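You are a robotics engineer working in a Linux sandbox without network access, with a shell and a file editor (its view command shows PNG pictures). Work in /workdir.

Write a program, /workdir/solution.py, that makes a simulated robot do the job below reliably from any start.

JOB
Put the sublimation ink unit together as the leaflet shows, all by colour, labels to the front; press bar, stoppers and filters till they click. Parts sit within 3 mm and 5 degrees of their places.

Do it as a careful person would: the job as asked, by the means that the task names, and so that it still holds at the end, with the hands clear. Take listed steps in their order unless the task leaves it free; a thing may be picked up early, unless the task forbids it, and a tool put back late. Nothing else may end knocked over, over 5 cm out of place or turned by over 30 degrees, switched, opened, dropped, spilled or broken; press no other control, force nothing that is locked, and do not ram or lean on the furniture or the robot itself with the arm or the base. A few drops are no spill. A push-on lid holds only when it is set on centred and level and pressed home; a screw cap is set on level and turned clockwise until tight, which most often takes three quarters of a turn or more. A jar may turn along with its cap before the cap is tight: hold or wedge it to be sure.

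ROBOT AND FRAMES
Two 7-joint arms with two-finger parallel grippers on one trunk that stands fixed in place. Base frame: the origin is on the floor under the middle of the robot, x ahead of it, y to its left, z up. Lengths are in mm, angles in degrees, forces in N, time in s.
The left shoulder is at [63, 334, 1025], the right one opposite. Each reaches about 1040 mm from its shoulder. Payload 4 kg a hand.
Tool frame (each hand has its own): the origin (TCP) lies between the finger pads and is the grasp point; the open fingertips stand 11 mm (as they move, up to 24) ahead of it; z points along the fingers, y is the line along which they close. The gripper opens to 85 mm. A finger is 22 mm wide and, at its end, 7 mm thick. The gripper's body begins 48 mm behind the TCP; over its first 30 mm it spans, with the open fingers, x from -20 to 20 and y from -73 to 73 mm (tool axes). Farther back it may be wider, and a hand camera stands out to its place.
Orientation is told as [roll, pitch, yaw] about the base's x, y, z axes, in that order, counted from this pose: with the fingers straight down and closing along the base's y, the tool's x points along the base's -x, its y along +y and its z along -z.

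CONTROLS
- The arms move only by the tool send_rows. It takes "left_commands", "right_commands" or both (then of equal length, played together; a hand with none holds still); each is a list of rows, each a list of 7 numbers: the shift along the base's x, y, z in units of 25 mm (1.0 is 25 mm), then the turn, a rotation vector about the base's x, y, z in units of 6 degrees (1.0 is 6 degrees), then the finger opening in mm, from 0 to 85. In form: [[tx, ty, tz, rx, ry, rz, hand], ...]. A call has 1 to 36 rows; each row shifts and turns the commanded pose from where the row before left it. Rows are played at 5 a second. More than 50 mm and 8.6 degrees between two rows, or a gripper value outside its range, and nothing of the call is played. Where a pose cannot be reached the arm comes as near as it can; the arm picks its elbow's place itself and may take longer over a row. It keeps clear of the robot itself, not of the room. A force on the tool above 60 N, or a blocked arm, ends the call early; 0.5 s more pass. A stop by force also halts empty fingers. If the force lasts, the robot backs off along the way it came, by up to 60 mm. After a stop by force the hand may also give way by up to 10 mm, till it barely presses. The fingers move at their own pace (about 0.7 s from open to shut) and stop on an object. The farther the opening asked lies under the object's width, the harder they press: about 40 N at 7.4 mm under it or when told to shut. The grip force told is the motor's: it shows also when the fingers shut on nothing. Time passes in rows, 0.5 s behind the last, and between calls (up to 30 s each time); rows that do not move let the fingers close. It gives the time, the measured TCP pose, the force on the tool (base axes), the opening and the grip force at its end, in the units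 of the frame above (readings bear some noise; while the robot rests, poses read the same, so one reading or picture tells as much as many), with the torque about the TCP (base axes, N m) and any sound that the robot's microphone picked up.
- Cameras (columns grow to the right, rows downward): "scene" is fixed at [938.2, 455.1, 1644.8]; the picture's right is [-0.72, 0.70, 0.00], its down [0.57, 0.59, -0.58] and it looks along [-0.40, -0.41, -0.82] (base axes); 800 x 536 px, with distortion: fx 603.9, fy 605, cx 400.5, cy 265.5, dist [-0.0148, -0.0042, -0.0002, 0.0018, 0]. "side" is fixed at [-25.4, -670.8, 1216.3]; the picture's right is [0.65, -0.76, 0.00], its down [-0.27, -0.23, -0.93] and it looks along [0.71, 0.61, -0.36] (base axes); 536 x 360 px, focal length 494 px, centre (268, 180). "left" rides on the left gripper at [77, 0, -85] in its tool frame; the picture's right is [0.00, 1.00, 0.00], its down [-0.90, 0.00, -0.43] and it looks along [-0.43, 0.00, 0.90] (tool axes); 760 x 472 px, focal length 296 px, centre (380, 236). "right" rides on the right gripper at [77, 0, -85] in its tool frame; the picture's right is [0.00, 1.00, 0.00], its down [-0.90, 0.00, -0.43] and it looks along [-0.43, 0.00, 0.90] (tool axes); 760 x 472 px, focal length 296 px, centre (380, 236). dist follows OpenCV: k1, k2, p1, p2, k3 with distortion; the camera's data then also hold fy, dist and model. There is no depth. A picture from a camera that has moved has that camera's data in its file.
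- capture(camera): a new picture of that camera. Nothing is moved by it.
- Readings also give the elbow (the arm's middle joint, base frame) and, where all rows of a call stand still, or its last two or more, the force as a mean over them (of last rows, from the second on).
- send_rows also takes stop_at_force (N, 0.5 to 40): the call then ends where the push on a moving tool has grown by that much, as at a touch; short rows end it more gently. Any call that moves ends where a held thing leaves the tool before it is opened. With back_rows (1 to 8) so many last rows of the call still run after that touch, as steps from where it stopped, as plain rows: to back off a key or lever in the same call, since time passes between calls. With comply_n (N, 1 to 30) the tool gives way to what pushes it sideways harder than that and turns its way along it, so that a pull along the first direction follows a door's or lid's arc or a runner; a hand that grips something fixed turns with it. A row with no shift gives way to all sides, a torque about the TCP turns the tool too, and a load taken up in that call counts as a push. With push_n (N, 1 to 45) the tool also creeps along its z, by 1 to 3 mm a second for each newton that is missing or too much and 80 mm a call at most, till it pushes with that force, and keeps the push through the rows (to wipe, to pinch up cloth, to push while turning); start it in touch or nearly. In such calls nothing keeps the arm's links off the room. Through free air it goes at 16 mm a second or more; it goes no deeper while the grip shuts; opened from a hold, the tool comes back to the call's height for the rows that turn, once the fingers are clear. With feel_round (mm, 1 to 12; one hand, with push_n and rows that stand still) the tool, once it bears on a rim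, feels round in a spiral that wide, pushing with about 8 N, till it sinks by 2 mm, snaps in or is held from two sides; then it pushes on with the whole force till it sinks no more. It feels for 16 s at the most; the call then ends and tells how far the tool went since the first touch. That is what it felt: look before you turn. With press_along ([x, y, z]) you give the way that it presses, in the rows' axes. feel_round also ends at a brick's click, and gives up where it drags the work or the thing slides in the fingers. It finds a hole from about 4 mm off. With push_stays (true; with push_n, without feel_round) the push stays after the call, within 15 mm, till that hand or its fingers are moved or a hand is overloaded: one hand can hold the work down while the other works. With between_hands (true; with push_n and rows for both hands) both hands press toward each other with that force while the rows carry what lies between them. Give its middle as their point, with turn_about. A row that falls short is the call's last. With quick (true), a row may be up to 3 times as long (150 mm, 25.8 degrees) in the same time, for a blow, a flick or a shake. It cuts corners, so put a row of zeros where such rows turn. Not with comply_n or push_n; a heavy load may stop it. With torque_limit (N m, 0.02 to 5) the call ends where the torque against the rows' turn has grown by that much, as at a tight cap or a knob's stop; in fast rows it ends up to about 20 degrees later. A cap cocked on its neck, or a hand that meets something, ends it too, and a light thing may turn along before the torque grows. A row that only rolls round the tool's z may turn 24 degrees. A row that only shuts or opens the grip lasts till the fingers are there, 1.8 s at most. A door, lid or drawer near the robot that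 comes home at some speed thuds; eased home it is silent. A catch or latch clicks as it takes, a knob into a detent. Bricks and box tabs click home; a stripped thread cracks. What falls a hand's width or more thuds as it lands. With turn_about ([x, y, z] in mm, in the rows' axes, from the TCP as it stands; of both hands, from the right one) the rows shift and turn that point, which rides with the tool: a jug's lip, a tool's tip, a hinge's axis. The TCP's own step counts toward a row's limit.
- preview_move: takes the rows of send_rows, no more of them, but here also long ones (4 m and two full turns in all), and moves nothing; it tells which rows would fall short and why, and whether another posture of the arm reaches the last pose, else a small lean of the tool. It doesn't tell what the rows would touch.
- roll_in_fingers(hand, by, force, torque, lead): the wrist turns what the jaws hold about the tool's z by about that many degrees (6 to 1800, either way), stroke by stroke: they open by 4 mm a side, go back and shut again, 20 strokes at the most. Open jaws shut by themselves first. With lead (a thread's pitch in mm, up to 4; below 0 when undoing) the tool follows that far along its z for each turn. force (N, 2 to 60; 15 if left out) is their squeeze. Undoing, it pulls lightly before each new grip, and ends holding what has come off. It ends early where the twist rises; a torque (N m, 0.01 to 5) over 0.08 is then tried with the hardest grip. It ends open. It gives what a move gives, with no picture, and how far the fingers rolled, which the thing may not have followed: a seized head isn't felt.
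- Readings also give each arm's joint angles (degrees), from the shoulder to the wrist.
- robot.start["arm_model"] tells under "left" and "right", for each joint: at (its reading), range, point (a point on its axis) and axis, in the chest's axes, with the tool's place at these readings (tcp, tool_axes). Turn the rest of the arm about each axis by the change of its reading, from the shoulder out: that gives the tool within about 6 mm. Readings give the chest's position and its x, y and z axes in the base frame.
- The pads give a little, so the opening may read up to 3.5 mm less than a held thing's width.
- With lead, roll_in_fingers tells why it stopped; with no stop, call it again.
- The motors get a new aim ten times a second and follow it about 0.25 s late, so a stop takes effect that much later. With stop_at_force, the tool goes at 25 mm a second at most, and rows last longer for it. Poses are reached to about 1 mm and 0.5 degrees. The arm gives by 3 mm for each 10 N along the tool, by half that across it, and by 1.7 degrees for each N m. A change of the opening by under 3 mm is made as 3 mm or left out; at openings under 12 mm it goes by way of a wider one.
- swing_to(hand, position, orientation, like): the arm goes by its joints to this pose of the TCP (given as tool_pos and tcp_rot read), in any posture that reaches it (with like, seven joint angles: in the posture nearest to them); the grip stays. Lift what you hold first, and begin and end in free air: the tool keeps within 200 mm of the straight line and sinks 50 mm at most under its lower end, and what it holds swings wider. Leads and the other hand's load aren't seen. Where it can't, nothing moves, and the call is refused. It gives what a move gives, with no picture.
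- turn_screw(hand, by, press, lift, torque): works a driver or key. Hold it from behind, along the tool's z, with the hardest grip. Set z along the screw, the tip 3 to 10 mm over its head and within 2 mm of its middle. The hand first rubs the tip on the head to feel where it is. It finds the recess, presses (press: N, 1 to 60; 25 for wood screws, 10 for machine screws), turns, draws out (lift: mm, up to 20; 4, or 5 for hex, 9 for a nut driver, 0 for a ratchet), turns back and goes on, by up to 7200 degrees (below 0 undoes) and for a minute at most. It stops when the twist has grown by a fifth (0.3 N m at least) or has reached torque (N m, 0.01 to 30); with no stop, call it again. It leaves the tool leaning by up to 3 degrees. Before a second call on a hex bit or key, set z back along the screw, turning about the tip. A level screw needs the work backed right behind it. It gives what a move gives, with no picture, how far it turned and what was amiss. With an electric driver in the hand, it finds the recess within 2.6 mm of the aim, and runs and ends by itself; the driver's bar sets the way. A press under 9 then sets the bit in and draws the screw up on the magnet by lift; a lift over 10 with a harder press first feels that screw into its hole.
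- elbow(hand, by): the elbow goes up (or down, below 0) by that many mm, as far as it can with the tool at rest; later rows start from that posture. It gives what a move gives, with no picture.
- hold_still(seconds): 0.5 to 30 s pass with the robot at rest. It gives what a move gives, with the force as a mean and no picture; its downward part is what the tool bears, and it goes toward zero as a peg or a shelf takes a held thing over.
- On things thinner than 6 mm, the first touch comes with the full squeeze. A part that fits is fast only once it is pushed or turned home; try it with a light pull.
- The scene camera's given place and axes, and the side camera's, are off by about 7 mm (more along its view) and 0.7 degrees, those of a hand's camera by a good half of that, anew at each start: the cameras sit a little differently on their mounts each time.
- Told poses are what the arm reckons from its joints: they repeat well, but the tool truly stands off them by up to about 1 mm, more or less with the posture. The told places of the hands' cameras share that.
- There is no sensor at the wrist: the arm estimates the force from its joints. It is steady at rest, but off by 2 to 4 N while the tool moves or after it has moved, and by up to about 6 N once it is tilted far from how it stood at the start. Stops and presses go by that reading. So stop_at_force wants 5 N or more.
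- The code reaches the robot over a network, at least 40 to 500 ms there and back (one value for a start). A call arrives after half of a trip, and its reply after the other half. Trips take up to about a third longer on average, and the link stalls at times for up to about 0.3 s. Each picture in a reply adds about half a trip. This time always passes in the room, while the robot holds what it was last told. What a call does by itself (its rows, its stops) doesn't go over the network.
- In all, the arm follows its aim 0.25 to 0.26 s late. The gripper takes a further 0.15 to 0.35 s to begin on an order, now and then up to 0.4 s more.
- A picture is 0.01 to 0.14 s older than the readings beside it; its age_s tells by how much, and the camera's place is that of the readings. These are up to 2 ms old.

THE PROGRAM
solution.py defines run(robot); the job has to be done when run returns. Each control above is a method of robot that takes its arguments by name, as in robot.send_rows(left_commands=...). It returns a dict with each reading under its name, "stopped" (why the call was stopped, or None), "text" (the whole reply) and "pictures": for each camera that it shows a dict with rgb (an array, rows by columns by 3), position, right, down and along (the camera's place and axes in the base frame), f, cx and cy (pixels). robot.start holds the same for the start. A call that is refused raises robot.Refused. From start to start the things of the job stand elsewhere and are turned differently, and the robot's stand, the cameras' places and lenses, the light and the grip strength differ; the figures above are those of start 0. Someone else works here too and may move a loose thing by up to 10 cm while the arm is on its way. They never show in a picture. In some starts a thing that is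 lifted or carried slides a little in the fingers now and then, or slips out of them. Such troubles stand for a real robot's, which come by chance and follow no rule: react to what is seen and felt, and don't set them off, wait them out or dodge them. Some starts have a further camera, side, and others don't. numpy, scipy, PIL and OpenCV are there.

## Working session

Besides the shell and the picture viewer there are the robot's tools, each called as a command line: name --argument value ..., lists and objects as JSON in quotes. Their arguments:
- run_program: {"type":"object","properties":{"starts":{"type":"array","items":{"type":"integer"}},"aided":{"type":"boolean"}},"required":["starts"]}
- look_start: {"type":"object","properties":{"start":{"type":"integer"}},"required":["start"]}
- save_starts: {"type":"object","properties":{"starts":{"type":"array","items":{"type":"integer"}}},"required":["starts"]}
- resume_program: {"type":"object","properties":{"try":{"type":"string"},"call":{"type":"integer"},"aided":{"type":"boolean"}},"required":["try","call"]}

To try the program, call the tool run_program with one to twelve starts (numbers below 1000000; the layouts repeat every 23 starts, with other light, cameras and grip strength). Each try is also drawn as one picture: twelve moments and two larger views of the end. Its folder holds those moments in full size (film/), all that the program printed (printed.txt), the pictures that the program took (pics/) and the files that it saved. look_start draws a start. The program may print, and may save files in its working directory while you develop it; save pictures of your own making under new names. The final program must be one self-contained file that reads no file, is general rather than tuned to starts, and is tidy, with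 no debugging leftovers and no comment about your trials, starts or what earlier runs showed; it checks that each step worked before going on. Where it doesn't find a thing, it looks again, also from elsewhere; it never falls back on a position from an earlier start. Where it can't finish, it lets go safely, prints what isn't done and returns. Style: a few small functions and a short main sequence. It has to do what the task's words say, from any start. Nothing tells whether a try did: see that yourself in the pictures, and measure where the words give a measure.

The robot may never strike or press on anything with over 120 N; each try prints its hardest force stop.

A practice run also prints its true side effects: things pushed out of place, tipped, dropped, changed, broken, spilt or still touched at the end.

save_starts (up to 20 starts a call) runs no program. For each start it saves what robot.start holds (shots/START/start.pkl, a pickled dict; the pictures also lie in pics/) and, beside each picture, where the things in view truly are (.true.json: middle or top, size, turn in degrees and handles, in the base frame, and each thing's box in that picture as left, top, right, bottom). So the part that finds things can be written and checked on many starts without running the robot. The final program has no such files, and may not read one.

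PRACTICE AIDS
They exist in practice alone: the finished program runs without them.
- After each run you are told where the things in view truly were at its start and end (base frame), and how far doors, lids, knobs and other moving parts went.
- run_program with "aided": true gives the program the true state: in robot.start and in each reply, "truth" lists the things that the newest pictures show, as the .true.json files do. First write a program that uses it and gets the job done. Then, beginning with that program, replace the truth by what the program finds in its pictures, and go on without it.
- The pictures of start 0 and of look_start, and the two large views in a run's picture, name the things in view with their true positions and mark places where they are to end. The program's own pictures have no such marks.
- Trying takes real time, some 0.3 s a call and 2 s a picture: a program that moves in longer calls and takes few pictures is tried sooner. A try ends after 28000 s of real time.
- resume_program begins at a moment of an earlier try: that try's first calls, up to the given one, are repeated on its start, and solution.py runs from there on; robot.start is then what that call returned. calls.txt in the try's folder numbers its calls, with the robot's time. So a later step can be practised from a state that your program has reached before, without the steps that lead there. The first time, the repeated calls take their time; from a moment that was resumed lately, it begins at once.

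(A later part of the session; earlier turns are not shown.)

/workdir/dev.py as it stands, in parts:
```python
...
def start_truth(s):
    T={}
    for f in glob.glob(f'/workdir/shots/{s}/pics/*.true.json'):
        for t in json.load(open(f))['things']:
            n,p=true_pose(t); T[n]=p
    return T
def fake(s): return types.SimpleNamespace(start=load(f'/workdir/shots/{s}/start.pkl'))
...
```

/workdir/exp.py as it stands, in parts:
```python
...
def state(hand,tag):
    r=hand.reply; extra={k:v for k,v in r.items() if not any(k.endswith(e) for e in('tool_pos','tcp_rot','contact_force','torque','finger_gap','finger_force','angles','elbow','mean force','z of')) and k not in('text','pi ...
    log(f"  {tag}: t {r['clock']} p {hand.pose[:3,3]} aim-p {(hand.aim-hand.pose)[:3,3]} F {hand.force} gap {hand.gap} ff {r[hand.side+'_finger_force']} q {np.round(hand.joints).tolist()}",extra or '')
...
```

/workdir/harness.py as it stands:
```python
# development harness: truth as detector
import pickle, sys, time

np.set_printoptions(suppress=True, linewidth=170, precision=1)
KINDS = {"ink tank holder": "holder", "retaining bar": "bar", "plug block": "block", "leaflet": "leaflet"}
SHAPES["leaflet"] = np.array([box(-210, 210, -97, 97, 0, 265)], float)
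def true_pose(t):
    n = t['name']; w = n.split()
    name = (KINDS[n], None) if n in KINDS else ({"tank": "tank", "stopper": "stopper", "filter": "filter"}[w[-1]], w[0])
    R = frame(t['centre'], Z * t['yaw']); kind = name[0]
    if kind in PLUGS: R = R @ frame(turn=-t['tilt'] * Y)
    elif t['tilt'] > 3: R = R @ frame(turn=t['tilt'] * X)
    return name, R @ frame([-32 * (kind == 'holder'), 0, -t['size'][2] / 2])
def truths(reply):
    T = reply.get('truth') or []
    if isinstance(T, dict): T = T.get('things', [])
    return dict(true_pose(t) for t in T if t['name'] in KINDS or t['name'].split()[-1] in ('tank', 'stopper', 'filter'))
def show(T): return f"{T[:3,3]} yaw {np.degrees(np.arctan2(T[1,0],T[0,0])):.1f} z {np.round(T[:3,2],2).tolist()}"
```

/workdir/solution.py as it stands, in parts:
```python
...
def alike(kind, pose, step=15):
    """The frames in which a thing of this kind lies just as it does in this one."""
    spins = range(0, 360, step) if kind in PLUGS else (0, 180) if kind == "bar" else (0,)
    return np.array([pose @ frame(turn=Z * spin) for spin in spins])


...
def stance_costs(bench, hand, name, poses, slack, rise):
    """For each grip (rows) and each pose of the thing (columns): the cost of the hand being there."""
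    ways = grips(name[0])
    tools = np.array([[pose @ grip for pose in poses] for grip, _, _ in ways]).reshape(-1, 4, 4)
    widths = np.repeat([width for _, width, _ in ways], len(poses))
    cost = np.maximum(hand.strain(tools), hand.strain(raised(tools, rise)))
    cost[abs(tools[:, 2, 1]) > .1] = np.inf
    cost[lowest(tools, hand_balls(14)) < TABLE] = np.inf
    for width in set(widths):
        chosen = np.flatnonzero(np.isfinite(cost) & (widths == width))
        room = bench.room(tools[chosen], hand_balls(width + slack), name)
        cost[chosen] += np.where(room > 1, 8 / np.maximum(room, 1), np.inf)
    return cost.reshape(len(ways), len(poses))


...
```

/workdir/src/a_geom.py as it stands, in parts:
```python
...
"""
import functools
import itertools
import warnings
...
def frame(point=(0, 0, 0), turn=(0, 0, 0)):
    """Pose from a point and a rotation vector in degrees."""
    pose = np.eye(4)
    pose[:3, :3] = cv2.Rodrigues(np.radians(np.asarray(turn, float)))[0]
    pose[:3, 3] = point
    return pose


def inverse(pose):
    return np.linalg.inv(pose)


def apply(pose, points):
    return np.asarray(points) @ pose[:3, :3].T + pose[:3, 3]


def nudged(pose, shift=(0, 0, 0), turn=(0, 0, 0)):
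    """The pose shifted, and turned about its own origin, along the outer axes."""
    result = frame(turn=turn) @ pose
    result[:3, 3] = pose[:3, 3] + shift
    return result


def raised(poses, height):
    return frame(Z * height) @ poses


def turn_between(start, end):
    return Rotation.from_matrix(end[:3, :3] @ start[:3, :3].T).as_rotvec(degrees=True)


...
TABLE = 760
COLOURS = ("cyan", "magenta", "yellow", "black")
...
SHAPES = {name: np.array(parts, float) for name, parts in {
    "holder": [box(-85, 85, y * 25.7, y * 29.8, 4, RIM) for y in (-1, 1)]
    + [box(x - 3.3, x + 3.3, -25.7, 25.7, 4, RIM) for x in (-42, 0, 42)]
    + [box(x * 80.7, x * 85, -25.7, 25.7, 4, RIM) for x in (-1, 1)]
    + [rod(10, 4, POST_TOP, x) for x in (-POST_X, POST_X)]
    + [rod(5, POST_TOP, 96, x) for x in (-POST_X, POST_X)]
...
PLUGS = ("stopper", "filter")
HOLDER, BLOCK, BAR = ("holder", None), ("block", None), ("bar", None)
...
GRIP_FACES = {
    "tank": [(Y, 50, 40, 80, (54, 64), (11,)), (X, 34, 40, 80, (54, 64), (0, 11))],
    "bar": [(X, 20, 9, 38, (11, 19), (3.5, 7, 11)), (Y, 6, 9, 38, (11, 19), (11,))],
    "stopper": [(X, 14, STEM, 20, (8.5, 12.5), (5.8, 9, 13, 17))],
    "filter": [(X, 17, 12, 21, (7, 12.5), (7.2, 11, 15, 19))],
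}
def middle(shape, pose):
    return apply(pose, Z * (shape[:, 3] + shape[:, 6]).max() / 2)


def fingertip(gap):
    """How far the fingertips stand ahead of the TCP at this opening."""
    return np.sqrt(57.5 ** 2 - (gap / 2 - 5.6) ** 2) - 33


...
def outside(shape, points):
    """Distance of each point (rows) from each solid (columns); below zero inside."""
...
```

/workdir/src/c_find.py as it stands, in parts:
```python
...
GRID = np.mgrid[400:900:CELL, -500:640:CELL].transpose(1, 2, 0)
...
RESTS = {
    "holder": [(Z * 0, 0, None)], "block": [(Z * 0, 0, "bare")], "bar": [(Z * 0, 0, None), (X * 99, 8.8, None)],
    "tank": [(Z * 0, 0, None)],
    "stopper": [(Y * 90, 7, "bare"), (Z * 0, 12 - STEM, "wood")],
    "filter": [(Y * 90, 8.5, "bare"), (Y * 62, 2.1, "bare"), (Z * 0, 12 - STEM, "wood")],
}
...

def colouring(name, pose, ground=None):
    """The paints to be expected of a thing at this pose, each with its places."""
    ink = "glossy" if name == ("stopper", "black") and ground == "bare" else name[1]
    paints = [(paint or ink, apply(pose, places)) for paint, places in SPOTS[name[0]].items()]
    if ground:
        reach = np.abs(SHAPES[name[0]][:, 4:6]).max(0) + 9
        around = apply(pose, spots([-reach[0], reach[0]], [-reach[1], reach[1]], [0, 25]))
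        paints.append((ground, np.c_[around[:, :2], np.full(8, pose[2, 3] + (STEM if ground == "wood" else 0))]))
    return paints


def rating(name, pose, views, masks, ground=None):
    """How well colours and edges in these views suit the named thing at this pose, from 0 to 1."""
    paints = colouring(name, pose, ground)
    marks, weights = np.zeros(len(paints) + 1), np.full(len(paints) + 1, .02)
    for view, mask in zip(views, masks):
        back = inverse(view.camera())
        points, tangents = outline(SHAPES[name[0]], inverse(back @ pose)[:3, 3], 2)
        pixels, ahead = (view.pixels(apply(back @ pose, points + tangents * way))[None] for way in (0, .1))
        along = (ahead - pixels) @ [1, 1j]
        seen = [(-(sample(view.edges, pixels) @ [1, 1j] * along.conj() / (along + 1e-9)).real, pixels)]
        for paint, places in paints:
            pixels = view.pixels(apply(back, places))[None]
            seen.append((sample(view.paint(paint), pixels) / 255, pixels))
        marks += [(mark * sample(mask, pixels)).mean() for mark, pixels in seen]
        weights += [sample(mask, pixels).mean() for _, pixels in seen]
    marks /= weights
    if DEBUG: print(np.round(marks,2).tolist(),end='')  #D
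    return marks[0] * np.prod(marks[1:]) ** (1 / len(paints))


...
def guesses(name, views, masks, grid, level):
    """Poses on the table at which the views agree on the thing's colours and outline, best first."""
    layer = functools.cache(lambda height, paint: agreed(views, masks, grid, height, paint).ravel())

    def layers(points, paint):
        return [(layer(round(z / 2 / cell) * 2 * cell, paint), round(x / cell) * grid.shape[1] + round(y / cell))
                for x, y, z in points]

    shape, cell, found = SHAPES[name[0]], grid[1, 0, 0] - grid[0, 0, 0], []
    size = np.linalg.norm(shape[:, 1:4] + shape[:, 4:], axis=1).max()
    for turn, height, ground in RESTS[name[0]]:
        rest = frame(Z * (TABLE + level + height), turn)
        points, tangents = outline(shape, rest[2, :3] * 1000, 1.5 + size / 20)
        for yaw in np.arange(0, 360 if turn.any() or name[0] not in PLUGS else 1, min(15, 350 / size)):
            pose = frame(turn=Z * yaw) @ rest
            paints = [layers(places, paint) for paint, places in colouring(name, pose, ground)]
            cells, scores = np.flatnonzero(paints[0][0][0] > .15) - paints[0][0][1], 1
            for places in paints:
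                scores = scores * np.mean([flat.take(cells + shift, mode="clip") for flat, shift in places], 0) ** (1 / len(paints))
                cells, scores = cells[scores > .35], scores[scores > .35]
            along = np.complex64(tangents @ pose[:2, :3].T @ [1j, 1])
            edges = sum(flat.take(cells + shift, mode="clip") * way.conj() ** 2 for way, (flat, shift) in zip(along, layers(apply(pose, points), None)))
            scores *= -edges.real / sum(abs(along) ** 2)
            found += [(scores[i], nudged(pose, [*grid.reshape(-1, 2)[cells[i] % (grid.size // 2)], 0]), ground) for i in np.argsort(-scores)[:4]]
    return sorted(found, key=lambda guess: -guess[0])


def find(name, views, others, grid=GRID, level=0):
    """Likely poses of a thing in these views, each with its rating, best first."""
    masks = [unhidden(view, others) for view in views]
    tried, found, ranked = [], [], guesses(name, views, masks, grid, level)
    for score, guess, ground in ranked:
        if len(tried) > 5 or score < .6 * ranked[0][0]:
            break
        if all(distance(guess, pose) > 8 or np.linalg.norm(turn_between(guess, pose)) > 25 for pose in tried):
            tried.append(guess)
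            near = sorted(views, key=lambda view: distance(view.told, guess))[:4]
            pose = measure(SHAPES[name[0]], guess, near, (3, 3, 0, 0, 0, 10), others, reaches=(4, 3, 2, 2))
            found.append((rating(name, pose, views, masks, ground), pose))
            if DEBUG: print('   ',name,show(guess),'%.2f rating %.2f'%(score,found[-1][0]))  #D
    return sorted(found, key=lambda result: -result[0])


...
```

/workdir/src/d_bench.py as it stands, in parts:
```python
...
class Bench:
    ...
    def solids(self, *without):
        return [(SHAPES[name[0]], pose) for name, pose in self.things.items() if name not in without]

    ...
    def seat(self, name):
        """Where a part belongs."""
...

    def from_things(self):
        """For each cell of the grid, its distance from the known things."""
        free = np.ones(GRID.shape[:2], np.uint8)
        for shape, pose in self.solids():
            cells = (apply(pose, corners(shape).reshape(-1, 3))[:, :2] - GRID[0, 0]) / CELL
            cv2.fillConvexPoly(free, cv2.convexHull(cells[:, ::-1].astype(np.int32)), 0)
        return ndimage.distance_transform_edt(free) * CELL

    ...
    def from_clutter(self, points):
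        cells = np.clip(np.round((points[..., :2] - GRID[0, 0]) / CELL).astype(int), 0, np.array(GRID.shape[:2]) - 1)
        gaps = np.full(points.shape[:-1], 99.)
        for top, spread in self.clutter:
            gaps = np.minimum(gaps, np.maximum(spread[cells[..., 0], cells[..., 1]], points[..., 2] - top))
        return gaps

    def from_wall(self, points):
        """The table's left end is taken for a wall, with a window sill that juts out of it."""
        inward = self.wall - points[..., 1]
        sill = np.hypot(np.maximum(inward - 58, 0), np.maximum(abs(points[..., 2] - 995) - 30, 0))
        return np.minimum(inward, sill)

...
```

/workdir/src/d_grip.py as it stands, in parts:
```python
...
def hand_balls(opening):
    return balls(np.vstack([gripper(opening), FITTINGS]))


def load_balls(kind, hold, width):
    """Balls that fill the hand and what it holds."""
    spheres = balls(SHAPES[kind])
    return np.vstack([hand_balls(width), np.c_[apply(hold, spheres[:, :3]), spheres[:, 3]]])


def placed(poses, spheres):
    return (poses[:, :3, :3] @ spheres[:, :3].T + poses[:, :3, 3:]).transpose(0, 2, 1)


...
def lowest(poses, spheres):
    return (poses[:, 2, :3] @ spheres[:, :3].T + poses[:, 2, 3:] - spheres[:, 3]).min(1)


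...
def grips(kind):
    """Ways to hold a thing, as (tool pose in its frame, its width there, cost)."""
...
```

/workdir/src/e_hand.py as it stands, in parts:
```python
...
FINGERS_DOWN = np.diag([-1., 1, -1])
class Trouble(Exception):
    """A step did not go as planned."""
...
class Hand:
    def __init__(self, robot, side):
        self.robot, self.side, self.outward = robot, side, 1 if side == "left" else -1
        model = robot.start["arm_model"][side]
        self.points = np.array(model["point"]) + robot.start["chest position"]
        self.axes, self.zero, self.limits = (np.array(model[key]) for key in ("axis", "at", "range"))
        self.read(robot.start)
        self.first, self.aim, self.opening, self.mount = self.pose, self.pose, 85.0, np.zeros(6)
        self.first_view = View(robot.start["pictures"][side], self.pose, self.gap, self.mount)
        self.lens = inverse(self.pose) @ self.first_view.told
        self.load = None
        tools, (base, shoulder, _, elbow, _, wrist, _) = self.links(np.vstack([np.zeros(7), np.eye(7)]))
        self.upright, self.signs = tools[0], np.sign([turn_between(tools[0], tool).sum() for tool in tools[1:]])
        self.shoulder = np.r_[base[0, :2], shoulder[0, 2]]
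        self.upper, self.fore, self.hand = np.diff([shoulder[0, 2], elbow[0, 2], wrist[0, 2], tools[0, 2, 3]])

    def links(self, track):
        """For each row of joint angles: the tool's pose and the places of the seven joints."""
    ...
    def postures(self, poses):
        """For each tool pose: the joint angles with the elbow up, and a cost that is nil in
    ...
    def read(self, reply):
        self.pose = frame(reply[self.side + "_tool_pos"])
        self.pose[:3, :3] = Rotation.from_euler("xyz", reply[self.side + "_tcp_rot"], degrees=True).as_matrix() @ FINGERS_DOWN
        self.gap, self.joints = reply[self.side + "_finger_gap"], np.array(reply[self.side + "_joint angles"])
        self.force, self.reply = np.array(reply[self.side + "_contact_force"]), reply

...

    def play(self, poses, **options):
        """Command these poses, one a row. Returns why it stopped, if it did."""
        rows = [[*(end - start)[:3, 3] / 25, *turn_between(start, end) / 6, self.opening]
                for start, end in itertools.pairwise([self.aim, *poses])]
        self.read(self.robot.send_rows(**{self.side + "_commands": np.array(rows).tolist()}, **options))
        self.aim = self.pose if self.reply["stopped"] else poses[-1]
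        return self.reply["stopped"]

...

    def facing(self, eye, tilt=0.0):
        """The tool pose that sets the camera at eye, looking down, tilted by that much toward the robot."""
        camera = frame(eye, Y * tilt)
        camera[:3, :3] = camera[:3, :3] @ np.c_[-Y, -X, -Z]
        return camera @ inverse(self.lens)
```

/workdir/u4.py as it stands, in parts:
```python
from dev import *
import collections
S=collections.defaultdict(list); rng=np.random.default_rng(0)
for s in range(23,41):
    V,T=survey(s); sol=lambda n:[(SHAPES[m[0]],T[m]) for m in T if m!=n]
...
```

```bash
cd /workdir && export OMP_NUM_THREADS=1 OPENBLAS_NUM_THREADS=1 && cat > t7.py <<'E'
from dev import *
def alike(kind, pose, step=15):
    spins = range(0, 360, step) if kind in PLUGS else (0, 180) if kind == "bar" else (0,)
    return np.array([pose @ frame(turn=Z * spin) for spin in spins])
def tilt(T): return np.degrees(np.arccos(-T[2,2]))
b=Bench([]); b.wall=2000; b.things={('holder',None):frame([0,0,760])}
for n in [("tank",c) for c in COLOURS]+[("bar",None)]: b.things[n]=b.seat(n)
for n in [(k,c) for k in PLUGS for c in ('magenta','yellow','cyan','black')]:
    if n in (('stopper','yellow'),('filter','yellow'),('filter','cyan')):
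        print(n,'columns: azimuth the hand comes from (0=+x holder, 270=front)')
        print(' '*34+' '.join('%3d'%a for a in range(0,360,15)))
        for g,w,c in grips(n[0]):
            if g[2,0]<-1e-6 or (tilt(g)<1 and g[0,1]<0): continue
            if round(tilt(g)) in (20,50,80): continue
            T=alike(n[0],b.seat(n))@g
            az=np.degrees(np.arctan2(-T[:,1,2],-T[:,0,2]))%360 if tilt(g)>1 else np.arange(0,360,15)
            room=b.room(T,hand_balls(w),n)[0][np.argsort(np.round(az)%360)]
            print('lean %2.0f tip %-15s c%.1f '%(tilt(g),np.round(apply(g,Z*fingertip(w))[1:]),c)+' '.join('%3.0f'%r if r>.5 else '  .' for r in room))
    b.things[n]=b.seat(n)
print({k:len(grips(k)) for k in GRIP_FACES}, len(hand_balls(14)))
E
python t7.py
```

```text
('stopper', 'yellow') columns: azimuth the hand comes from (0=+x holder, 270=front)
                                    0  15  30  45  60  75  90 105 120 135 150 165 180 195 210 225 240 255 270 285 300 315 330 345
lean  0 tip [5. 8.]         c1.2   .   .   2   2   .   .   .   .   .   .   2   3   3   3   2   2   2   2   2   2   .   .   .   .
lean  0 tip [2. 8.]         c1.2   .   2   2   2   2   1   .   .   .   .   .   1   3   2   2   2   2   2   2   1   .   .   .   .
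lean  0 tip [-2.  8.]       c1.2   3   2   2   2   2   2   2   1   .   .   .   .   .   2   2   2   2   1   .   .   .   .   .   1
lean  0 tip [-6.  8.]       c1.2   3   3   2   2   2   2   2   2   .   .   .   .   .   .   2   2   .   .   .   .   .   .   2   3
lean  0 tip [ 5. 12.]       c2.0   .   .   2   4   .   .   .   .   .   .   2   4   6   6   6   6   6   6   5   2   .   .   .   .
lean  0 tip [ 2. 12.]       c2.0   .   2   5   6   3   1   .   .   .   .   .   1   4   6   6   6   6   5   2   1   .   .   .   .
lean  0 tip [-2. 12.]       c2.0   4   6   6   6   6   5   2   1   .   .   .   .   .   2   5   6   3   1   .   .   .   .   .   1
lean  0 tip [-6. 12.]       c2.0   6   6   6   6   6   6   6   3   .   .   .   .   .   .   2   4   .   .   .   .   .   .   2   5
lean 35 tip [-4. 15.]       c1.9   .   1   1   .   .   .   .   .   .   .   .   .   .   .   .   .   2   .   .   2   3   3   2   2
lean 35 tip [-8. 15.]       c1.3   .   1   .   .   .   .   .   .   .   1   .   .   .   .   .   .   .   .   .   .   2   2   .   .
lean 35 tip [-8. 19.]       c2.4   .   1   .   .   .   .   .   .   2   5   .   .   .   .   .   .   .   .   .   .   2   4   .   .
lean 65 tip [-4. 18.]       c1.6   2   2   2   2   .   .   .   .   .   .   .   .   .   .   .   2   2   1   2   2   2   2   2   2
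lean 65 tip [-8. 18.]       c1.5   .   2   2   .   .   .   .   .   .   .   .   .   .   .   .   1   2   .   .   2   2   2   2   2
lean 65 tip [-12.  18.]     c1.9   .   1   .   .   .   .   .   .   .   .   .   .   .   .   .   .   2   .   .   .   2   2   .   .
lean 65 tip [-8. 22.]       c2.9   .   2   3   .   .   .   .   .   .   .   .   .   .   .   .   1   2   .   .   2   5   6   3   2
lean 90 tip [-6. 20.]       c1.2   .   .   .   .   .   .   .   .   .   .   .   .   .   .   .   1   2   3   3   3   2   2   .   .
lean 90 tip [-9. 20.]       c1.2   .   .   .   .   .   .   .   .   .   .   .   .   .   .   .   .   2   1   3   2   2   .   .   .
lean 90 tip [-13.  20.]     c1.2   .   .   .   .   .   .   .   .   .   .   .   .   .   .   .   .   2   .   .   2   2   .   .   .
lean 90 tip [-17.  20.]     c1.2   .   .   .   .   .   .   .   .   .   .   .   .   .   .   .   .   .   .   .   .   1   .   .   .
lean 90 tip [-6. 24.]       c2.0   .   .   .   .   .   .   .   .   .   .   .   .   .   .   .   1   2   4   6   6   6   5   .   .
lean 90 tip [-9. 24.]       c2.0   .   .   .   .   .   .   .   .   .   .   .   .   .   .   .   .   2   1   4   6   6   4   .   .
lean 90 tip [-13.  24.]     c2.0   .   .   .   .   .   .   .   .   .   .   .   .   .   .   .   .   2   .   .   2   5   3   .   .
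lean 90 tip [-17.  24.]     c2.0   .   .   .   .   .   .   .   .   .   .   .   .   .   .   .   .   .   .   .   .   2   2   .   .
('filter', 'yellow') columns: azimuth the hand comes from (0=+x holder, 270=front)
                                    0  15  30  45  60  75  90 105 120 135 150 165 180 195 210 225 240 255 270 285 300 315 330 345
lean  0 tip [4. 7.]         c1.3   4   1   .   .   .   .   .   .   .   .   .   .   .   .   .   .   .   .   .   .   .   .   .   1
lean  0 tip [0. 7.]         c1.3   .   .   .   .   .   .   .   .   .   .   .   .   .   .   .   .   .   .   .   .   .   .   .   .
lean  0 tip [-4.  7.]       c1.3   .   .   .   .   .   .   .   .   .   .   .   1   4   1   .   .   .   .   .   .   .   .   .   .
lean  0 tip [-8.  7.]       c1.3   .   .   .   .   .   .   .   .   .   .   1   4   4   4   1   .   .   .   .   .   .   .   .   .
lean  0 tip [ 4. 12.]       c1.7   6   2   .   .   .   .   .   .   2   4   4   1   .   .   .   .   .   .   4   6   6   6   6   6
lean  0 tip [ 0. 12.]       c1.7   2   .   .   .   .   .   .   3   6   6   6   5   2   .   .   .   .   .   .   3   6   6   6   5
lean  0 tip [-4. 12.]       c1.7   .   .   .   .   .   .   4   6   6   6   6   6   6   2   .   .   .   .   .   .   2   3   4   1
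lean  0 tip [-8. 12.]       c1.7   .   .   .   .   1   4   6   6   6   6   6   7   7   6   3   .   .   .   .   .   .   1   1   .
lean 35 tip [ 2. 13.]       c2.6   .   .   3   7   8   8   6   2   1   2   .   .   .   .   .   .   .   .   .   .   .   .   .   .
lean 35 tip [-2. 13.]       c1.7   .   .   2   5   6   5   2   .   1   .   .   .   .   .   .   .   .   .   .   .   .   .   .   .
lean 35 tip [-6. 13.]       c1.3   .   .   .   3   4   1   .   .   .   .   .   .   .   .   .   .   .   .   .   .   .   .   .   .
lean 35 tip [-10.  13.]     c1.4   .   .   .   .   1   .   .   .   .   .   .   .   .   .   .   1   .   .   .   .   .   .   .   .
lean 35 tip [-6. 19.]       c2.6   .   1   2   6   4   1   .   .   .   .   .   .   .   .   .   4   1   .   .   .   .   .   .   .
lean 35 tip [-10.  19.]     c2.7   .   .   .   4   1   .   .   .   .   .   .   .   .   .   3   6   4   .   .   .   .   .   .   .
lean 65 tip [-3. 17.]       c2.0   .   .   .   2   3   3   3   2   1   2   .   .   .   .   .   .   .   .   .   .   .   .   .   .
lean 65 tip [-6. 17.]       c1.3   .   .   .   .   2   3   2   .   1   .   .   .   .   .   .   .   .   .   .   .   .   .   .   .
lean 65 tip [-10.  17.]     c1.4   .   .   .   .   .   1   .   .   .   .   .   .   .   .   .   .   .   .   .   .   .   .   1   .
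lean 65 tip [-14.  17.]     c1.5   .   .   .   .   .   .   .   .   .   .   .   .   .   .   .   .   .   .   .   .   .   .   .   .
lean 65 tip [-6. 22.]       c2.0   .   3   6   6   6   5   2   .   1   1   .   .   .   .   .   .   .   .   .   .   .   .   1   .
lean 65 tip [-10.  22.]     c2.9   .   1   2   6   4   1   .   .   1   .   .   .   .   .   .   .   .   .   .   .   .   .   1   .
lean 90 tip [-7. 18.]       c1.3   .   .   .   .   .   1   4   1   .   .   .   .   .   .   .   .   .   .   .   .   .   .   .   .
lean 90 tip [-11.  18.]     c1.3   .   .   .   .   .   .   .   .   .   .   .   .   .   .   .   .   .   .   .   .   .   .   .   .
lean 90 tip [-15.  18.]     c1.3   .   .   .   .   .   .   .   .   .   .   .   .   .   .   .   .   .   .   .   .   .   .   .   .
lean 90 tip [-19.  18.]     c1.3   .   .   .   .   .   .   .   .   .   .   .   .   .   .   .   .   .   .   .   .   .   .   .   .
lean 90 tip [-7. 24.]       c1.7   .   .   .   4   6   6   6   2   1   .   .   .   .   .   .   .   .   .   .   .   .   .   .   .
lean 90 tip [-11.  24.]     c1.7   .   .   .   3   6   5   2   .   1   .   .   .   .   .   .   .   .   .   .   .   .   .   .   .
lean 90 tip [-15.  24.]     c1.7   .   .   .   3   4   1   .   .   .   .   .   .   .   .   .   .   .   .   .   .   .   .   .   .
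lean 90 tip [-19.  24.]     c1.7   .   .   .   1   1   .   .   .   .   .   .   .   .   .   .   .   .   .   .   .   .   .   .   .
('filter', 'cyan') columns: azimuth the hand comes from (0=+x holder, 270=front)
                                    0  15  30  45  60  75  90 105 120 135 150 165 180 195 210 225 240 255 270 285 300 315 330 345
lean  0 tip [4. 7.]         c1.3   4   1   .   .   .   .   .   .   .   .   .   .   .   .   .   .   .   .   .   .   .   .   .   1
lean  0 tip [0. 7.]         c1.3   .   .   .   .   .   .   .   .   .   .   .   .   .   .   .   .   .   .   .   .   .   .   .   .
lean  0 tip [-4.  7.]       c1.3   .   .   .   .   .   .   .   .   .   .   .   1   4   1   .   .   .   .   .   .   .   .   .   .
lean  0 tip [-8.  7.]       c1.3   .   .   .   .   .   .   .   .   .   .   1   4   4   4   1   .   .   .   .   .   .   .   .   .
lean  0 tip [ 4. 12.]       c1.7   7   6   6   6   6   6   6   6   5   4   6   6   6   6   6   4   5   6   6   6   6   6   6   6
lean  0 tip [ 0. 12.]       c1.7   6   6   6   6   6   6   6   6   6   6   6   6   6   6   6   6   6   6   6   6   6   6   6   6
lean  0 tip [-4. 12.]       c1.7   6   6   6   3   5   6   6   6   6   6   6   6   7   6   6   6   6   6   6   6   5   3   6   6
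lean  0 tip [-8. 12.]       c1.7   6   5   2   1   5   6   6   6   6   6   6   7   7   7   6   6   6   6   6   6   5   1   2   5
lean 35 tip [ 2. 13.]       c2.6   .   .   3   7   8   8   8   8   8   7   3   .   .   .   .   .   .   .   1   .   .   .   .   .
lean 35 tip [-2. 13.]       c1.7   .   .   2   5   6   6   6   6   6   5   2   .   .   .   .   .   .   1   4   1   .   .   .   .
lean 35 tip [-6. 13.]       c1.3   .   .   .   3   4   4   4   4   4   3   .   .   .   .   .   .   1   4   4   4   1   .   .   .
lean 35 tip [-10.  13.]     c1.4   .   .   .   .   2   3   3   3   2   .   .   .   .   .   .   1   3   3   3   3   3   1   .   .
lean 35 tip [-6. 19.]       c2.6   6   6   6   6   7   7   7   7   7   6   6   6   6   6   6   6   6   7   7   7   6   6   6   6
lean 35 tip [-10.  19.]     c2.7   6   6   6   5   6   6   6   6   6   5   6   6   6   6   6   6   6   6   6   6   6   6   6   6
lean 65 tip [-3. 17.]       c2.0   .   .   .   2   3   3   3   3   3   2   .   .   .   .   .   .   .   .   3   .   .   .   .   .
lean 65 tip [-6. 17.]       c1.3   .   .   .   .   2   3   3   3   2   .   .   .   .   .   .   .   .   .   3   .   .   .   .   .
lean 65 tip [-10.  17.]     c1.4   .   .   .   .   .   2   5   2   .   .   .   .   .   .   1   1   .   .   4   .   .   .   .   .
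lean 65 tip [-14.  17.]     c1.5   .   .   .   .   .   .   2   .   .   .   .   .   .   .   2   .   .   .   4   .   .   .   .   .
lean 65 tip [-6. 22.]       c2.0   .   .   .   5   6   6   6   6   6   6   6   6   6   5   3   4   3   4   6   4   .   .   .   .
lean 65 tip [-10.  22.]     c2.9   .   .   .   3   6   6   7   6   6   6   6   6   6   5   5   5   3   3   7   3   .   .   .   .
lean 90 tip [-7. 18.]       c1.3   .   .   .   .   .   1   4   1   .   .   .   .   .   .   .   .   .   .   .   .   .   .   .   .
lean 90 tip [-11.  18.]     c1.3   .   .   .   .   .   .   .   .   .   .   .   .   .   .   .   .   .   .   .   .   .   .   .   .
lean 90 tip [-15.  18.]     c1.3   .   .   .   .   .   .   .   .   .   .   .   .   .   .   .   .   .   .   .   .   .   .   .   .
lean 90 tip [-19.  18.]     c1.3   .   .   .   .   .   .   .   .   .   .   .   .   .   .   .   .   .   .   .   .   .   .   .   .
lean 90 tip [-7. 24.]       c1.7   .   .   .   .   6   6   7   6   6   6   6   1   .   .   .   .   .   .   .   .   .   .   .   .
lean 90 tip [-11.  24.]     c1.7   .   .   .   .   3   6   6   6   6   6   6   .   .   .   .   .   .   .   .   .   .   .   .   .
lean 90 tip [-15.  24.]     c1.7   .   .   .   .   .   6   6   6   6   3   4   .   .   .   .   .   .   .   .   .   .   .   .   .
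lean 90 tip [-19.  24.]     c1.7   .   .   .   .   .   5   6   5   2   1   2   .   .   .   .   .   .   .   .   .   .   .   .   .
{'tank': 56, 'bar': 188, 'stopper': 74, 'filter': 92} 242
```

```bash
cd /workdir && python - <<'E'
import re
p='src/c_find.py'; s=open(p).read()
s=s.replace('''def colouring(name, pose, ground=None):
    """The paints to be expected of a thing at this pose, each with its places."""
''','''def colouring(name, pose):
    """The paints to be expected of a thing at this pose, each with its places."""
    ground = next((paint for _, height, paint in RESTS[name[0]] if abs(pose[2, 3] - TABLE - height) < .1), None)
''')
s=s.replace("def rating(name, pose, views, masks, ground=None):","def rating(name, pose, views, masks):")
s=s.replace("    paints = colouring(name, pose, ground)\n    marks, weights = np.zeros(len(paints) + 1), np.full(len(paints) + 1, .02)",
"    paints = colouring(name, pose)\n    marks, weights = np.array([0] + [.01] * len(paints)), np.full(len(paints) + 1, .02)")
s=s.replace("    for turn, height, ground in RESTS[name[0]]:","    for turn, height, _ in RESTS[name[0]]:")
s=s.replace("colouring(name, pose, ground)]","colouring(name, pose)]")
s=s.replace(", 0]), ground) for i in",", 0])) for i in")
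s=s.replace("for score, guess, ground in ranked:","for score, guess in ranked:")
s=s.replace("rating(name, pose, views, masks, ground), pose","rating(name, pose, views, masks), pose")
open(p,'w').write(s)

p='src/e_hand.py'; s=open(p).read()
a=s.index("    def play(self"); b=s.index("    def facing(")
s=s[:a]+'''    def name(self):
        return self.load and self.load[0]

    def bulk(self):
        """Balls that fill the hand and what it holds."""
        return load_balls(self.load[0][0], self.load[1], round(self.gap)) if self.load else hand_balls(round(self.opening))

    def done(self, reply, aim, feeling=False):
        self.read(reply)
        self.aim = self.pose if reply["stopped"] else aim
        state(self)  #D
        if self.load and self.gap < self.opening + 2:
            self.load = None
            raise Trouble("it slipped out of the fingers")
        if reply["stopped"] and not feeling:
            raise Trouble(reply["stopped"])
        return reply["stopped"]

    def play(self, poses, **options):
        """Command these poses, one a row. With options it goes by feel, and tells whether it stopped."""
        rows = [[*(end - start)[:3, 3] / 25, *turn_between(start, end) / 6, self.opening]
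                for start, end in itertools.pairwise([self.aim, *poses])]
        reply = self.robot.send_rows(**{self.side + "_commands": np.array(rows).tolist()}, **options)
        return self.done(reply, poses[-1], bool(options))

    def move(self, pose, step=25, **options):
        shift, turn = (pose - self.aim)[:3, 3], turn_between(self.aim, pose)
        count = int(max(np.linalg.norm(shift) / step, np.linalg.norm(turn) / 7)) + 1
        return self.play([nudged(self.aim, shift * share, turn * share) for share in np.arange(1, count + 1) / count], **options)

    def grip(self, opening):
        self.opening = float(np.clip(opening, 0, 85))
        self.play([self.aim] * 2)

    def swing(self, joints):
        pose = self.links(joints[None])[0][0]
        angles = Rotation.from_matrix(pose[:3, :3] @ FINGERS_DOWN).as_euler("xyz", degrees=True)
        self.done(self.robot.swing_to(hand=self.side, position=pose[:3, 3].tolist(), orientation=angles.tolist(),
                                      like=joints.tolist()), pose)

'''+s[b:]
s=s.replace("        self.load = None\n        tools,","        self.load, self.parked, self.ready = None, False, False\n        tools,")
open(p,'w').write(s)
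E
cat > src/f_move.py <<'E'
# ---------------------------------------------------------------- getting about

HEADROOM = TABLE + 150  # the height over which hand and load travel
RANDOM = np.random.default_rng(0)


def leeway(bench, hand, track, spheres, name):
    """For each row of joint angles: the gaps to known things, to clutter and to the table."""
    tools, places = hand.links(track)
    known, clutter = bench.room(tools, spheres, name)
    forearm = bench.from_clutter(np.linspace(places[3], places[5], 5)).min(0) - 55
    return np.c_[known, np.minimum(clutter, forearm), lowest(tools, spheres) - TABLE]


def awkwardness(bench, hand, tools, spheres, name=None):
    """The cost of each tool pose by reach and room; infinite where the hand cannot be."""
    joints, cost = hand.postures(tools)
    cost[lowest(tools, spheres) < TABLE] = np.inf
    chosen = np.flatnonzero(np.isfinite(cost))
    if len(chosen):
        known, clutter, _ = leeway(bench, hand, joints[chosen], spheres, name).T
        cost[chosen] += np.where(known > 1, 8 / np.maximum(known, 1), np.inf) + np.maximum(15 - clutter, 0) ** 2 / 25
    return cost


def overhead(bench, hand, pose, spheres, name):
    """The pose raised straight up into free air, as far as reach and room allow."""
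    need = max(HEADROOM - lowest(pose[None], spheres)[0], 0)
    poses = np.array([raised(pose, rise) for rise in np.arange(0, need + 10, 10)])
    gaps = bench.from_wall(placed(poses, spheres)) - spheres[:, 3]
    fine = np.isfinite(hand.postures(poses)[1]) & (gaps.min(1) >= min(gaps[0].min(), 10))
    return poses[np.cumprod(fine[1:]).sum()]


def levelled(pose, load):
    """The tool pose turned so that a tank in the hand stands upright."""
    if not load or load[0][0] != "tank":
        return pose
    up = (pose @ load[1])[:3, 2]
    axis = np.cross(up, Z)
    return nudged(pose, turn=axis / (np.linalg.norm(axis) + 1e-9) * np.degrees(np.arccos(np.clip(up[2], -1, 1))))


def route(bench, hand, first, last, spheres, load):
    """Joint angles to swing through from first to last: straight, or else by a detour. None if there is no way."""
    name = load and load[0]
    wanted = np.minimum(leeway(bench, hand, np.array([first, last]), spheres, name).min(0) - 3, [20, 20, 110])
    for spread in np.linspace(0, 40, 150):
        corners_ = [first, last]
        if spread:
            via = hand.links(RANDOM.normal((first + last) / 2, spread * np.array([.5, .5, 0, 1, 1, 1, 1]))[None])[0][0]
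            joints, cost = hand.postures(levelled(via, load)[None])
            if cost[0] > 2:
                continue
            corners_.insert(1, joints[0])
        stops = np.vstack([first] + [np.linspace(start, end, int(max(abs(end - start) / ([45] * 6 + [130]))) + 2)[1:]
                                     for start, end in itertools.pairwise(corners_)])
        track = np.vstack([np.linspace(start, end, 9) for start, end in itertools.pairwise(stops)])
        if name and name[0] == "tank" and (hand.links(track)[0] @ load[1])[:, 2, 2].min() < .93:
            continue
        if (leeway(bench, hand, track, spheres, name) >= wanted).all():
            if spread: log('   detour %.0f' % spread)  #D
            return stops[1:]
    return None


def travel(bench, hand, goal):
    """Bring the hand to a pose by way of free air, after the other hand has made room."""
    for other in bench.hands:
        if other is not hand and not other.parked:
            park(bench, other)
    go(bench, hand, goal)


def go(bench, hand, goal):
    spheres, hand.parked = hand.bulk(), False
    hand.move(overhead(bench, hand, hand.aim, spheres, hand.name()))
    over = overhead(bench, hand, goal, spheres, hand.name())
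    stops = route(bench, hand, hand.joints, hand.postures(over[None])[0][0], spheres, hand.load)
    if stops is None:
        raise Trouble("there is no free way")
    for joints in stops:
        hand.swing(joints)
    hand.move(goal)


def park(bench, hand):
    go(bench, hand, levelled(hand.facing([380, 310 * hand.outward, 1230]), hand.load))
    hand.parked = True


# ---------------------------------------------------------------- planning a move

SLACK = {"tank": 14, "bar": 14, "stopper": 12, "filter": 12}  # how much wider the fingers open to take a thing
HOVER = 50
EASY, REGRIP = 9, 4  # the cost up to which a move is made at once, and that of laying a thing down on the way
Plan = collections.namedtuple("Plan", "cost hand grip width pick target final")


def alike(kind, pose):
    """The frames in which a thing of this kind lies just as it does in this one."""
    spins = range(0, 360, 15) if kind in PLUGS else (0, 180) if kind == "bar" else (0,)
    return np.array([pose @ frame(turn=Z * spin) for spin in spins])


def stances(bench, hand, name, poses, ways, slack):
    """For each grip (rows) and each pose of the thing (columns): the cost of the hand being there."""
    costs = np.full((len(ways), len(poses)), np.inf)
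    tools = poses @ np.array([grip for grip, _, _ in ways])[:, None]
    for width in {width for _, width, _ in ways}:
        chosen = (abs(tools[..., 2, 1]) < .1) & np.array([[other == width] for _, other, _ in ways])
        if chosen.any():
            costs[chosen] = np.maximum(*(awkwardness(bench, hand, raised(tools[chosen], rise), hand_balls(width + slack), name)
                                         for rise in (0, HOVER)))
    return costs


def seats(bench, name):
    """Poses at which to let go of a part in its place, and their costs: a tank may slide down the last bit."""
    if name[0] == "tank":
        return np.array([raised(bench.seat(name), rise) for rise in (0, 6, 12, 18)]), np.array([0, .7, 1.5, 3])
    return alike(name[0], bench.seat(name)), 0


def clearings(bench, name, rest):
    """Poses like rest at the most open spots of the table, turned all ways."""
    cells = np.dstack([GRID, np.full(GRID.shape[:2], TABLE)])
    space = np.min([bench.from_things(name), bench.from_clutter(cells), bench.from_wall(cells) - 60, GRID[..., 0] - bench.front], 0)
    merit = np.minimum(space, 130 if name == BAR else 75) - np.linalg.norm(GRID - [600, 130], axis=2) / 12
    poses = []
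    for _ in range(2):
        spot = GRID.reshape(-1, 2)[merit.argmax()]
        merit[np.linalg.norm(GRID - spot, axis=2) < 100] -= 100
        centred = nudged(rest, [*-middle(SHAPES[name[0]], rest)[:2], 0])
        poses += [frame([*spot, 0], Z * yaw) @ centred for yaw in range(0, 360, 20)]
    return np.array(poses)


def options(hand, ways, starts, picks, targets, places, final):
    return [Plan(cost + pick[i] + place[j], hand, grip, width, starts[i], targets[j], final)
            for (grip, width, cost), pick, place in zip(ways, picks, places)
            for i, j in itertools.product(pick.argsort()[:2], place.argsort()[:2]) if np.isfinite(pick[i] + place[j])]


def plan_move(bench, name, whim):
    """The best way to bring a part to its place, or else to a spot from which that is easier."""
    kind, ways, pose = name[0], grips(name[0]), bench.things[name]
    starts, (targets, extra) = alike(kind, pose), seats(bench, name)
    picks = [stances(bench, hand, name, starts, ways, SLACK[kind]) for hand in bench.hands]
    places = [stances(bench, hand, name, targets, ways, 1) + extra for hand in bench.hands]
    plans = [plan for hand, pick, place in zip(bench.hands, picks, places)
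             for plan in options(hand, ways, starts, pick, targets, place, True)]
    if min([plan.cost for plan in plans], default=np.inf) > EASY and not (kind in PLUGS and pose[2, 2] > .9):
        rests = np.array([alike(kind, rest) for rest in clearings(bench, name, pose)])
        stays = [stances(bench, hand, name, rests.reshape(-1, 4, 4), ways, SLACK[kind]) for hand in bench.hands]
        onward = np.min([(stay + (place.min(1) + [cost for _, _, cost in ways])[:, None]).min(0) for stay, place in zip(stays, places)], 0)
        onward = onward.reshape(len(rests), -1).min(1).repeat(len(starts))
        plans += [plan._replace(cost=plan.cost) for hand, pick, stay in zip(bench.hands, picks, stays)
                  for plan in options(hand, ways, starts, pick, rests.reshape(-1, 4, 4), stay / 3 + onward + REGRIP - 2, False)]
    for plan in sorted(plans, key=lambda plan: plan.cost + RANDOM.uniform(0, whim))[:25]:
        load = name, inverse(plan.grip)
        spheres = load_balls(kind, load[1], plan.width)
        ends = [overhead(bench, plan.hand, raised(end @ plan.grip, HOVER), spheres, name) for end in (plan.pick, plan.target)]
        if route(bench, plan.hand, *plan.hand.postures(np.array(ends))[0], spheres, load) is not None:
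            return plan
    raise Trouble("no way to take it to its place was found")


E
python - <<'E'
p='/workdir/src/d_bench.py'; s=open(p).read()
s=s.replace("def from_things(self):","def from_things(self, *without):").replace("for shape, pose in self.solids():","for shape, pose in self.solids(*without):")
open(p,'w').write(s)
p='/workdir/src/a_geom.py'; s=open(p).read()
s=s.replace("import functools\n","import collections\nimport functools\n")
open(p,'w').write(s)
E
cat >> harness.py <<'E'

DEBUG=False
def log(*a): print(*a)
E
cat > p1.py <<'E'
from dev import *
import dev
def tilt(T): return np.degrees(np.arccos(-T[2,2]))
ORDER=[("tank",c) for c in COLOURS]+[BAR]+[(k,c) for k in PLUGS for c in ('magenta','yellow','cyan','black')]
def nice(n,p):
    # truth pose in the form that find gives
    if n[0] in PLUGS and p[2,2]<.95:
        h={'stopper':7,'filter':8.5}[n[0]] if abs(p[2,2])<.2 else 2.1
        return frame([p[0,3],p[1,3],TABLE+h],Z*np.degrees(np.arctan2(p[1,2],p[0,2])))@frame(turn=Y*(90 if h>3 else 62))
    if n[0] in PLUGS: return frame([p[0,3],p[1,3],TABLE+5])
    return p
dev.log=lambda *a: None
for s in eval(sys.argv[1]):
    r=fake(s); hands=[Hand(r,k) for k in('left','right')]; b=Bench(hands); T=start_truth(s); L=T.pop(('leaflet',None),None)
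    b.things={n:nice(n,p) for n,p in T.items()}
    by=T[BLOCK][1,3]; b.wall=round((by+5)/50)*50+582; b.front=round((T[BLOCK][0,3]-80)/50)*50
    if L is not None:
        c=np.dstack([GRID,np.full(GRID.shape[:2],TABLE+10)]).reshape(-1,3); b.clutter=[(TABLE+275,outside(SHAPES['leaflet'],apply(inverse(L),c))[:,0].reshape(GRID.shape[:2]))]
    out=[]; t0=time.time()
    for n in ORDER:
        o=(n[1] or ' ')[0]+n[0][0]
        for k in range(3):
            try: p=plan_move(b,n,0)
            except Trouble as e: o+=' NONE'; break
            o+=' %s%.0f/%.0f>%.0f'%(p.hand.side[0].upper(),p.cost,tilt(p.pick@p.grip),tilt(p.target@p.grip))
            if p.final: break
            b.things[n]=nice(n,p.target)
        b.things[n]=b.seat(n); out.append(o)
    print(s,'%.0fs'%(time.time()-t0),'|'.join(out),flush=True)
E
export OMP_NUM_THREADS=1 OPENBLAS_NUM_THREADS=1; (timeout 550 python p1.py "range(0,23,2)" > v/o1.txt 2>&1 & timeout 550 python p1.py "range(1,23,2)" > v/o2.txt 2>&1; wait); sort -n v/o1.txt v/o2.txt
```

```text
0 30s ct L1/0>0|mt L2/20>20|yt L2/0>0|bt L2/0>0| b L3/9>90|ms R5/0>90|ys L5/0>90|cs R4/0>90|bs NONE|mf NONE|yf NONE|cf R13/0>0 R5/25>65|bf R5/25>65
1 31s ct L1/0>0|mt L2/0>0|yt L2/0>0|bt L2/20>20| b R2/65>65|ms L5/0>0|ys L4/0>90|cs R5/0>90|bs R10/0>90|mf NONE|yf NONE|cf R5/25>65|bf L4/20>20
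2 27s ct L1/0>0|mt L1/0>0|yt L1/0>0|bt L2/0>0| b R2/65>65|ms L4/10>80|ys R4/0>90|cs R5/10>80|bs NONE|mf NONE|yf NONE|cf L4/0>0|bf L8/25>65
3 30s ct R6/20>20|mt L7/20>20 L4/50>50|yt L6/0>0 L4/50>50|bt L6/20>20 L4/50>50| b R2/19>80|ms L12/0>0 R8/10>80|ys L9/10>80|cs R8/0>90|bs L4/10>80|mf NONE|yf L6/0>90|cf L4/0>90|bf L3/0>90
4 15s ct L6/20>20|mt L10/35>35 L6/20>20|yt L6/20>20|bt L8/35>35| b R2/65>65|ms R4/10>80|ys L7/10>80|cs R5/35>35|bs R5/0>90|mf NONE|yf L5/20>20|cf R7/25>65|bf R6/10>80
5 24s ct L5/20>20|mt L3/20>20|yt L2/20>20|bt L3/35>35| b R2/65>65|ms NONE|ys R4/0>90|cs R5/0>90|bs R7/10>80|mf NONE|yf NONE|cf R4/65>65|bf R4/65>65
6 36s ct L1/0>0|mt L2/20>20|yt L1/0>0|bt L2/0>0| b R2/65>65|ms R4/0>90|ys NONE|cs L5/0>0|bs R7/0>90|mf L10/10>10 L6/55>35|yf R259/10>80|cf NONE|bf L3/62>0
7 30s ct L2/0>0|mt L4/35>35|yt L2/0>0|bt L5/20>20 L2/0>0| b R2/65>65|ms L4/0>90|ys R4/0>90|cs NONE|bs L5/0>0|mf NONE|yf NONE|cf R5/25>65|bf R7/25>65
8 34s ct L1/0>0|mt L2/20>20|yt L2/0>0|bt L2/0>0| b R5/36>65|ms R5/0>90|ys R9/0>90|cs R8/10>80|bs L10/0>0 R4/0>90|mf L4/0>0|yf NONE|cf R6/25>65|bf R14/0>0 R5/25>65
9 37s ct L2/0>0|mt L1/0>0|yt L1/0>0|bt L2/20>20| b R2/65>65|ms R4/0>90|ys R5/0>90|cs R12/0>90|bs R5/10>80|mf R12/10>10 L6/55>35|yf L263/0>0 R258/10>80|cf R7/10>80|bf L4/0>0
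10 37s ct L1/0>0|mt L2/20>20|yt L2/0>0|bt L2/0>0| b R2/65>65|ms L5/0>0|ys R5/0>90|cs R4/0>90|bs L5/0>0|mf NONE|yf L4/0>0|cf L10/0>0 R5/25>65|bf R23/0>0 R5/25>65
11 29s ct L1/0>0|mt L7/20>20|yt L2/0>0|bt L2/0>0| b R2/65>65|ms R5/10>80|ys R6/0>90|cs R4/0>90|bs L4/0>90|mf L4/0>0|yf NONE|cf R6/25>65|bf R11/25>65
12 27s ct L1/0>0|mt L2/0>0|yt L3/0>0|bt L3/20>20| b R2/65>65|ms NONE|ys R5/0>90|cs L5/0>0|bs NONE|mf NONE|yf L5/20>20|cf R6/25>65|bf R4/20>20
13 32s ct L3/20>20|mt L1/0>0|yt L2/0>0|bt L3/35>35| b L2/35>35|ms R16/0>90|ys L5/0>90|cs NONE|bs L5/0>0|mf NONE|yf NONE|cf R15/0>0 R5/25>65|bf R4/20>20
14 31s ct L1/0>0|mt L5/20>20|yt L2/0>0|bt L2/0>0| b R2/65>65|ms R4/0>90|ys L4/0>90|cs R17/0>90|bs L5/0>0|mf L5/20>20|yf L4/0>0|cf R8/10>80|bf R5/25>65
15 25s ct L1/0>0|mt L2/0>0|yt L2/0>0|bt L2/0>0| b R2/9>90|ms R4/0>90|ys R4/10>80|cs L5/0>0|bs R4/0>90|mf NONE|yf NONE|cf R5/25>65|bf R4/10>80
16 40s ct L1/0>0|mt L3/20>20|yt L2/0>0|bt L3/20>20| b R2/9>90|ms L5/0>0|ys NONE|cs NONE|bs L5/0>0|mf NONE|yf NONE|cf R9/0>0 R5/25>65|bf R10/0>0 R5/25>65
17 28s ct L1/0>0|mt L4/35>35|yt L2/0>0|bt L5/0>0| b R2/65>65|ms R9/0>90|ys R5/0>90|cs R4/0>90|bs R7/0>90|mf NONE|yf L5/20>20|cf R47/10>80|bf R6/25>65
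18 33s ct L1/0>0|mt R8/50>50|yt L2/0>0|bt L3/20>20| b R2/65>65|ms R44/0>90|ys R5/0>90|cs R5/10>80|bs L4/0>90|mf R5/20>20|yf NONE|cf L4/0>0|bf R15/0>0 L5/25>65
19 33s ct L1/0>0|mt L5/20>20 L2/20>20|yt L2/0>0|bt L2/0>0| b L2/0>0|ms R10/0>90|ys R4/0>90|cs R4/0>90|bs R43/0>90|mf L4/0>0|yf L4/0>0|cf R8/10>80|bf L7/25>65
20 29s ct L6/35>35|mt L8/0>0 L5/50>50|yt L8/20>20|bt L9/20>20| b R2/65>65|ms L6/65>65|ys R41/10>80|cs R4/0>90|bs R5/35>35|mf L5/20>20|yf NONE|cf L4/20>20|bf R110/10>80
21 36s ct L2/0>0|mt L2/0>0|yt L2/0>0|bt L8/20>20| b L2/0>0|ms R4/0>90|ys L5/0>90|cs L5/0>0|bs NONE|mf NONE|yf NONE|cf R14/0>0 R5/25>65|bf R4/20>20
22 28s ct L1/0>0|mt R2/35>35|yt L2/0>0|bt L2/20>20| b R2/65>65|ms R4/0>90|ys L5/0>0|cs L7/0>90|bs NONE|mf NONE|yf NONE|cf R7/25>65|bf R4/20>20
```

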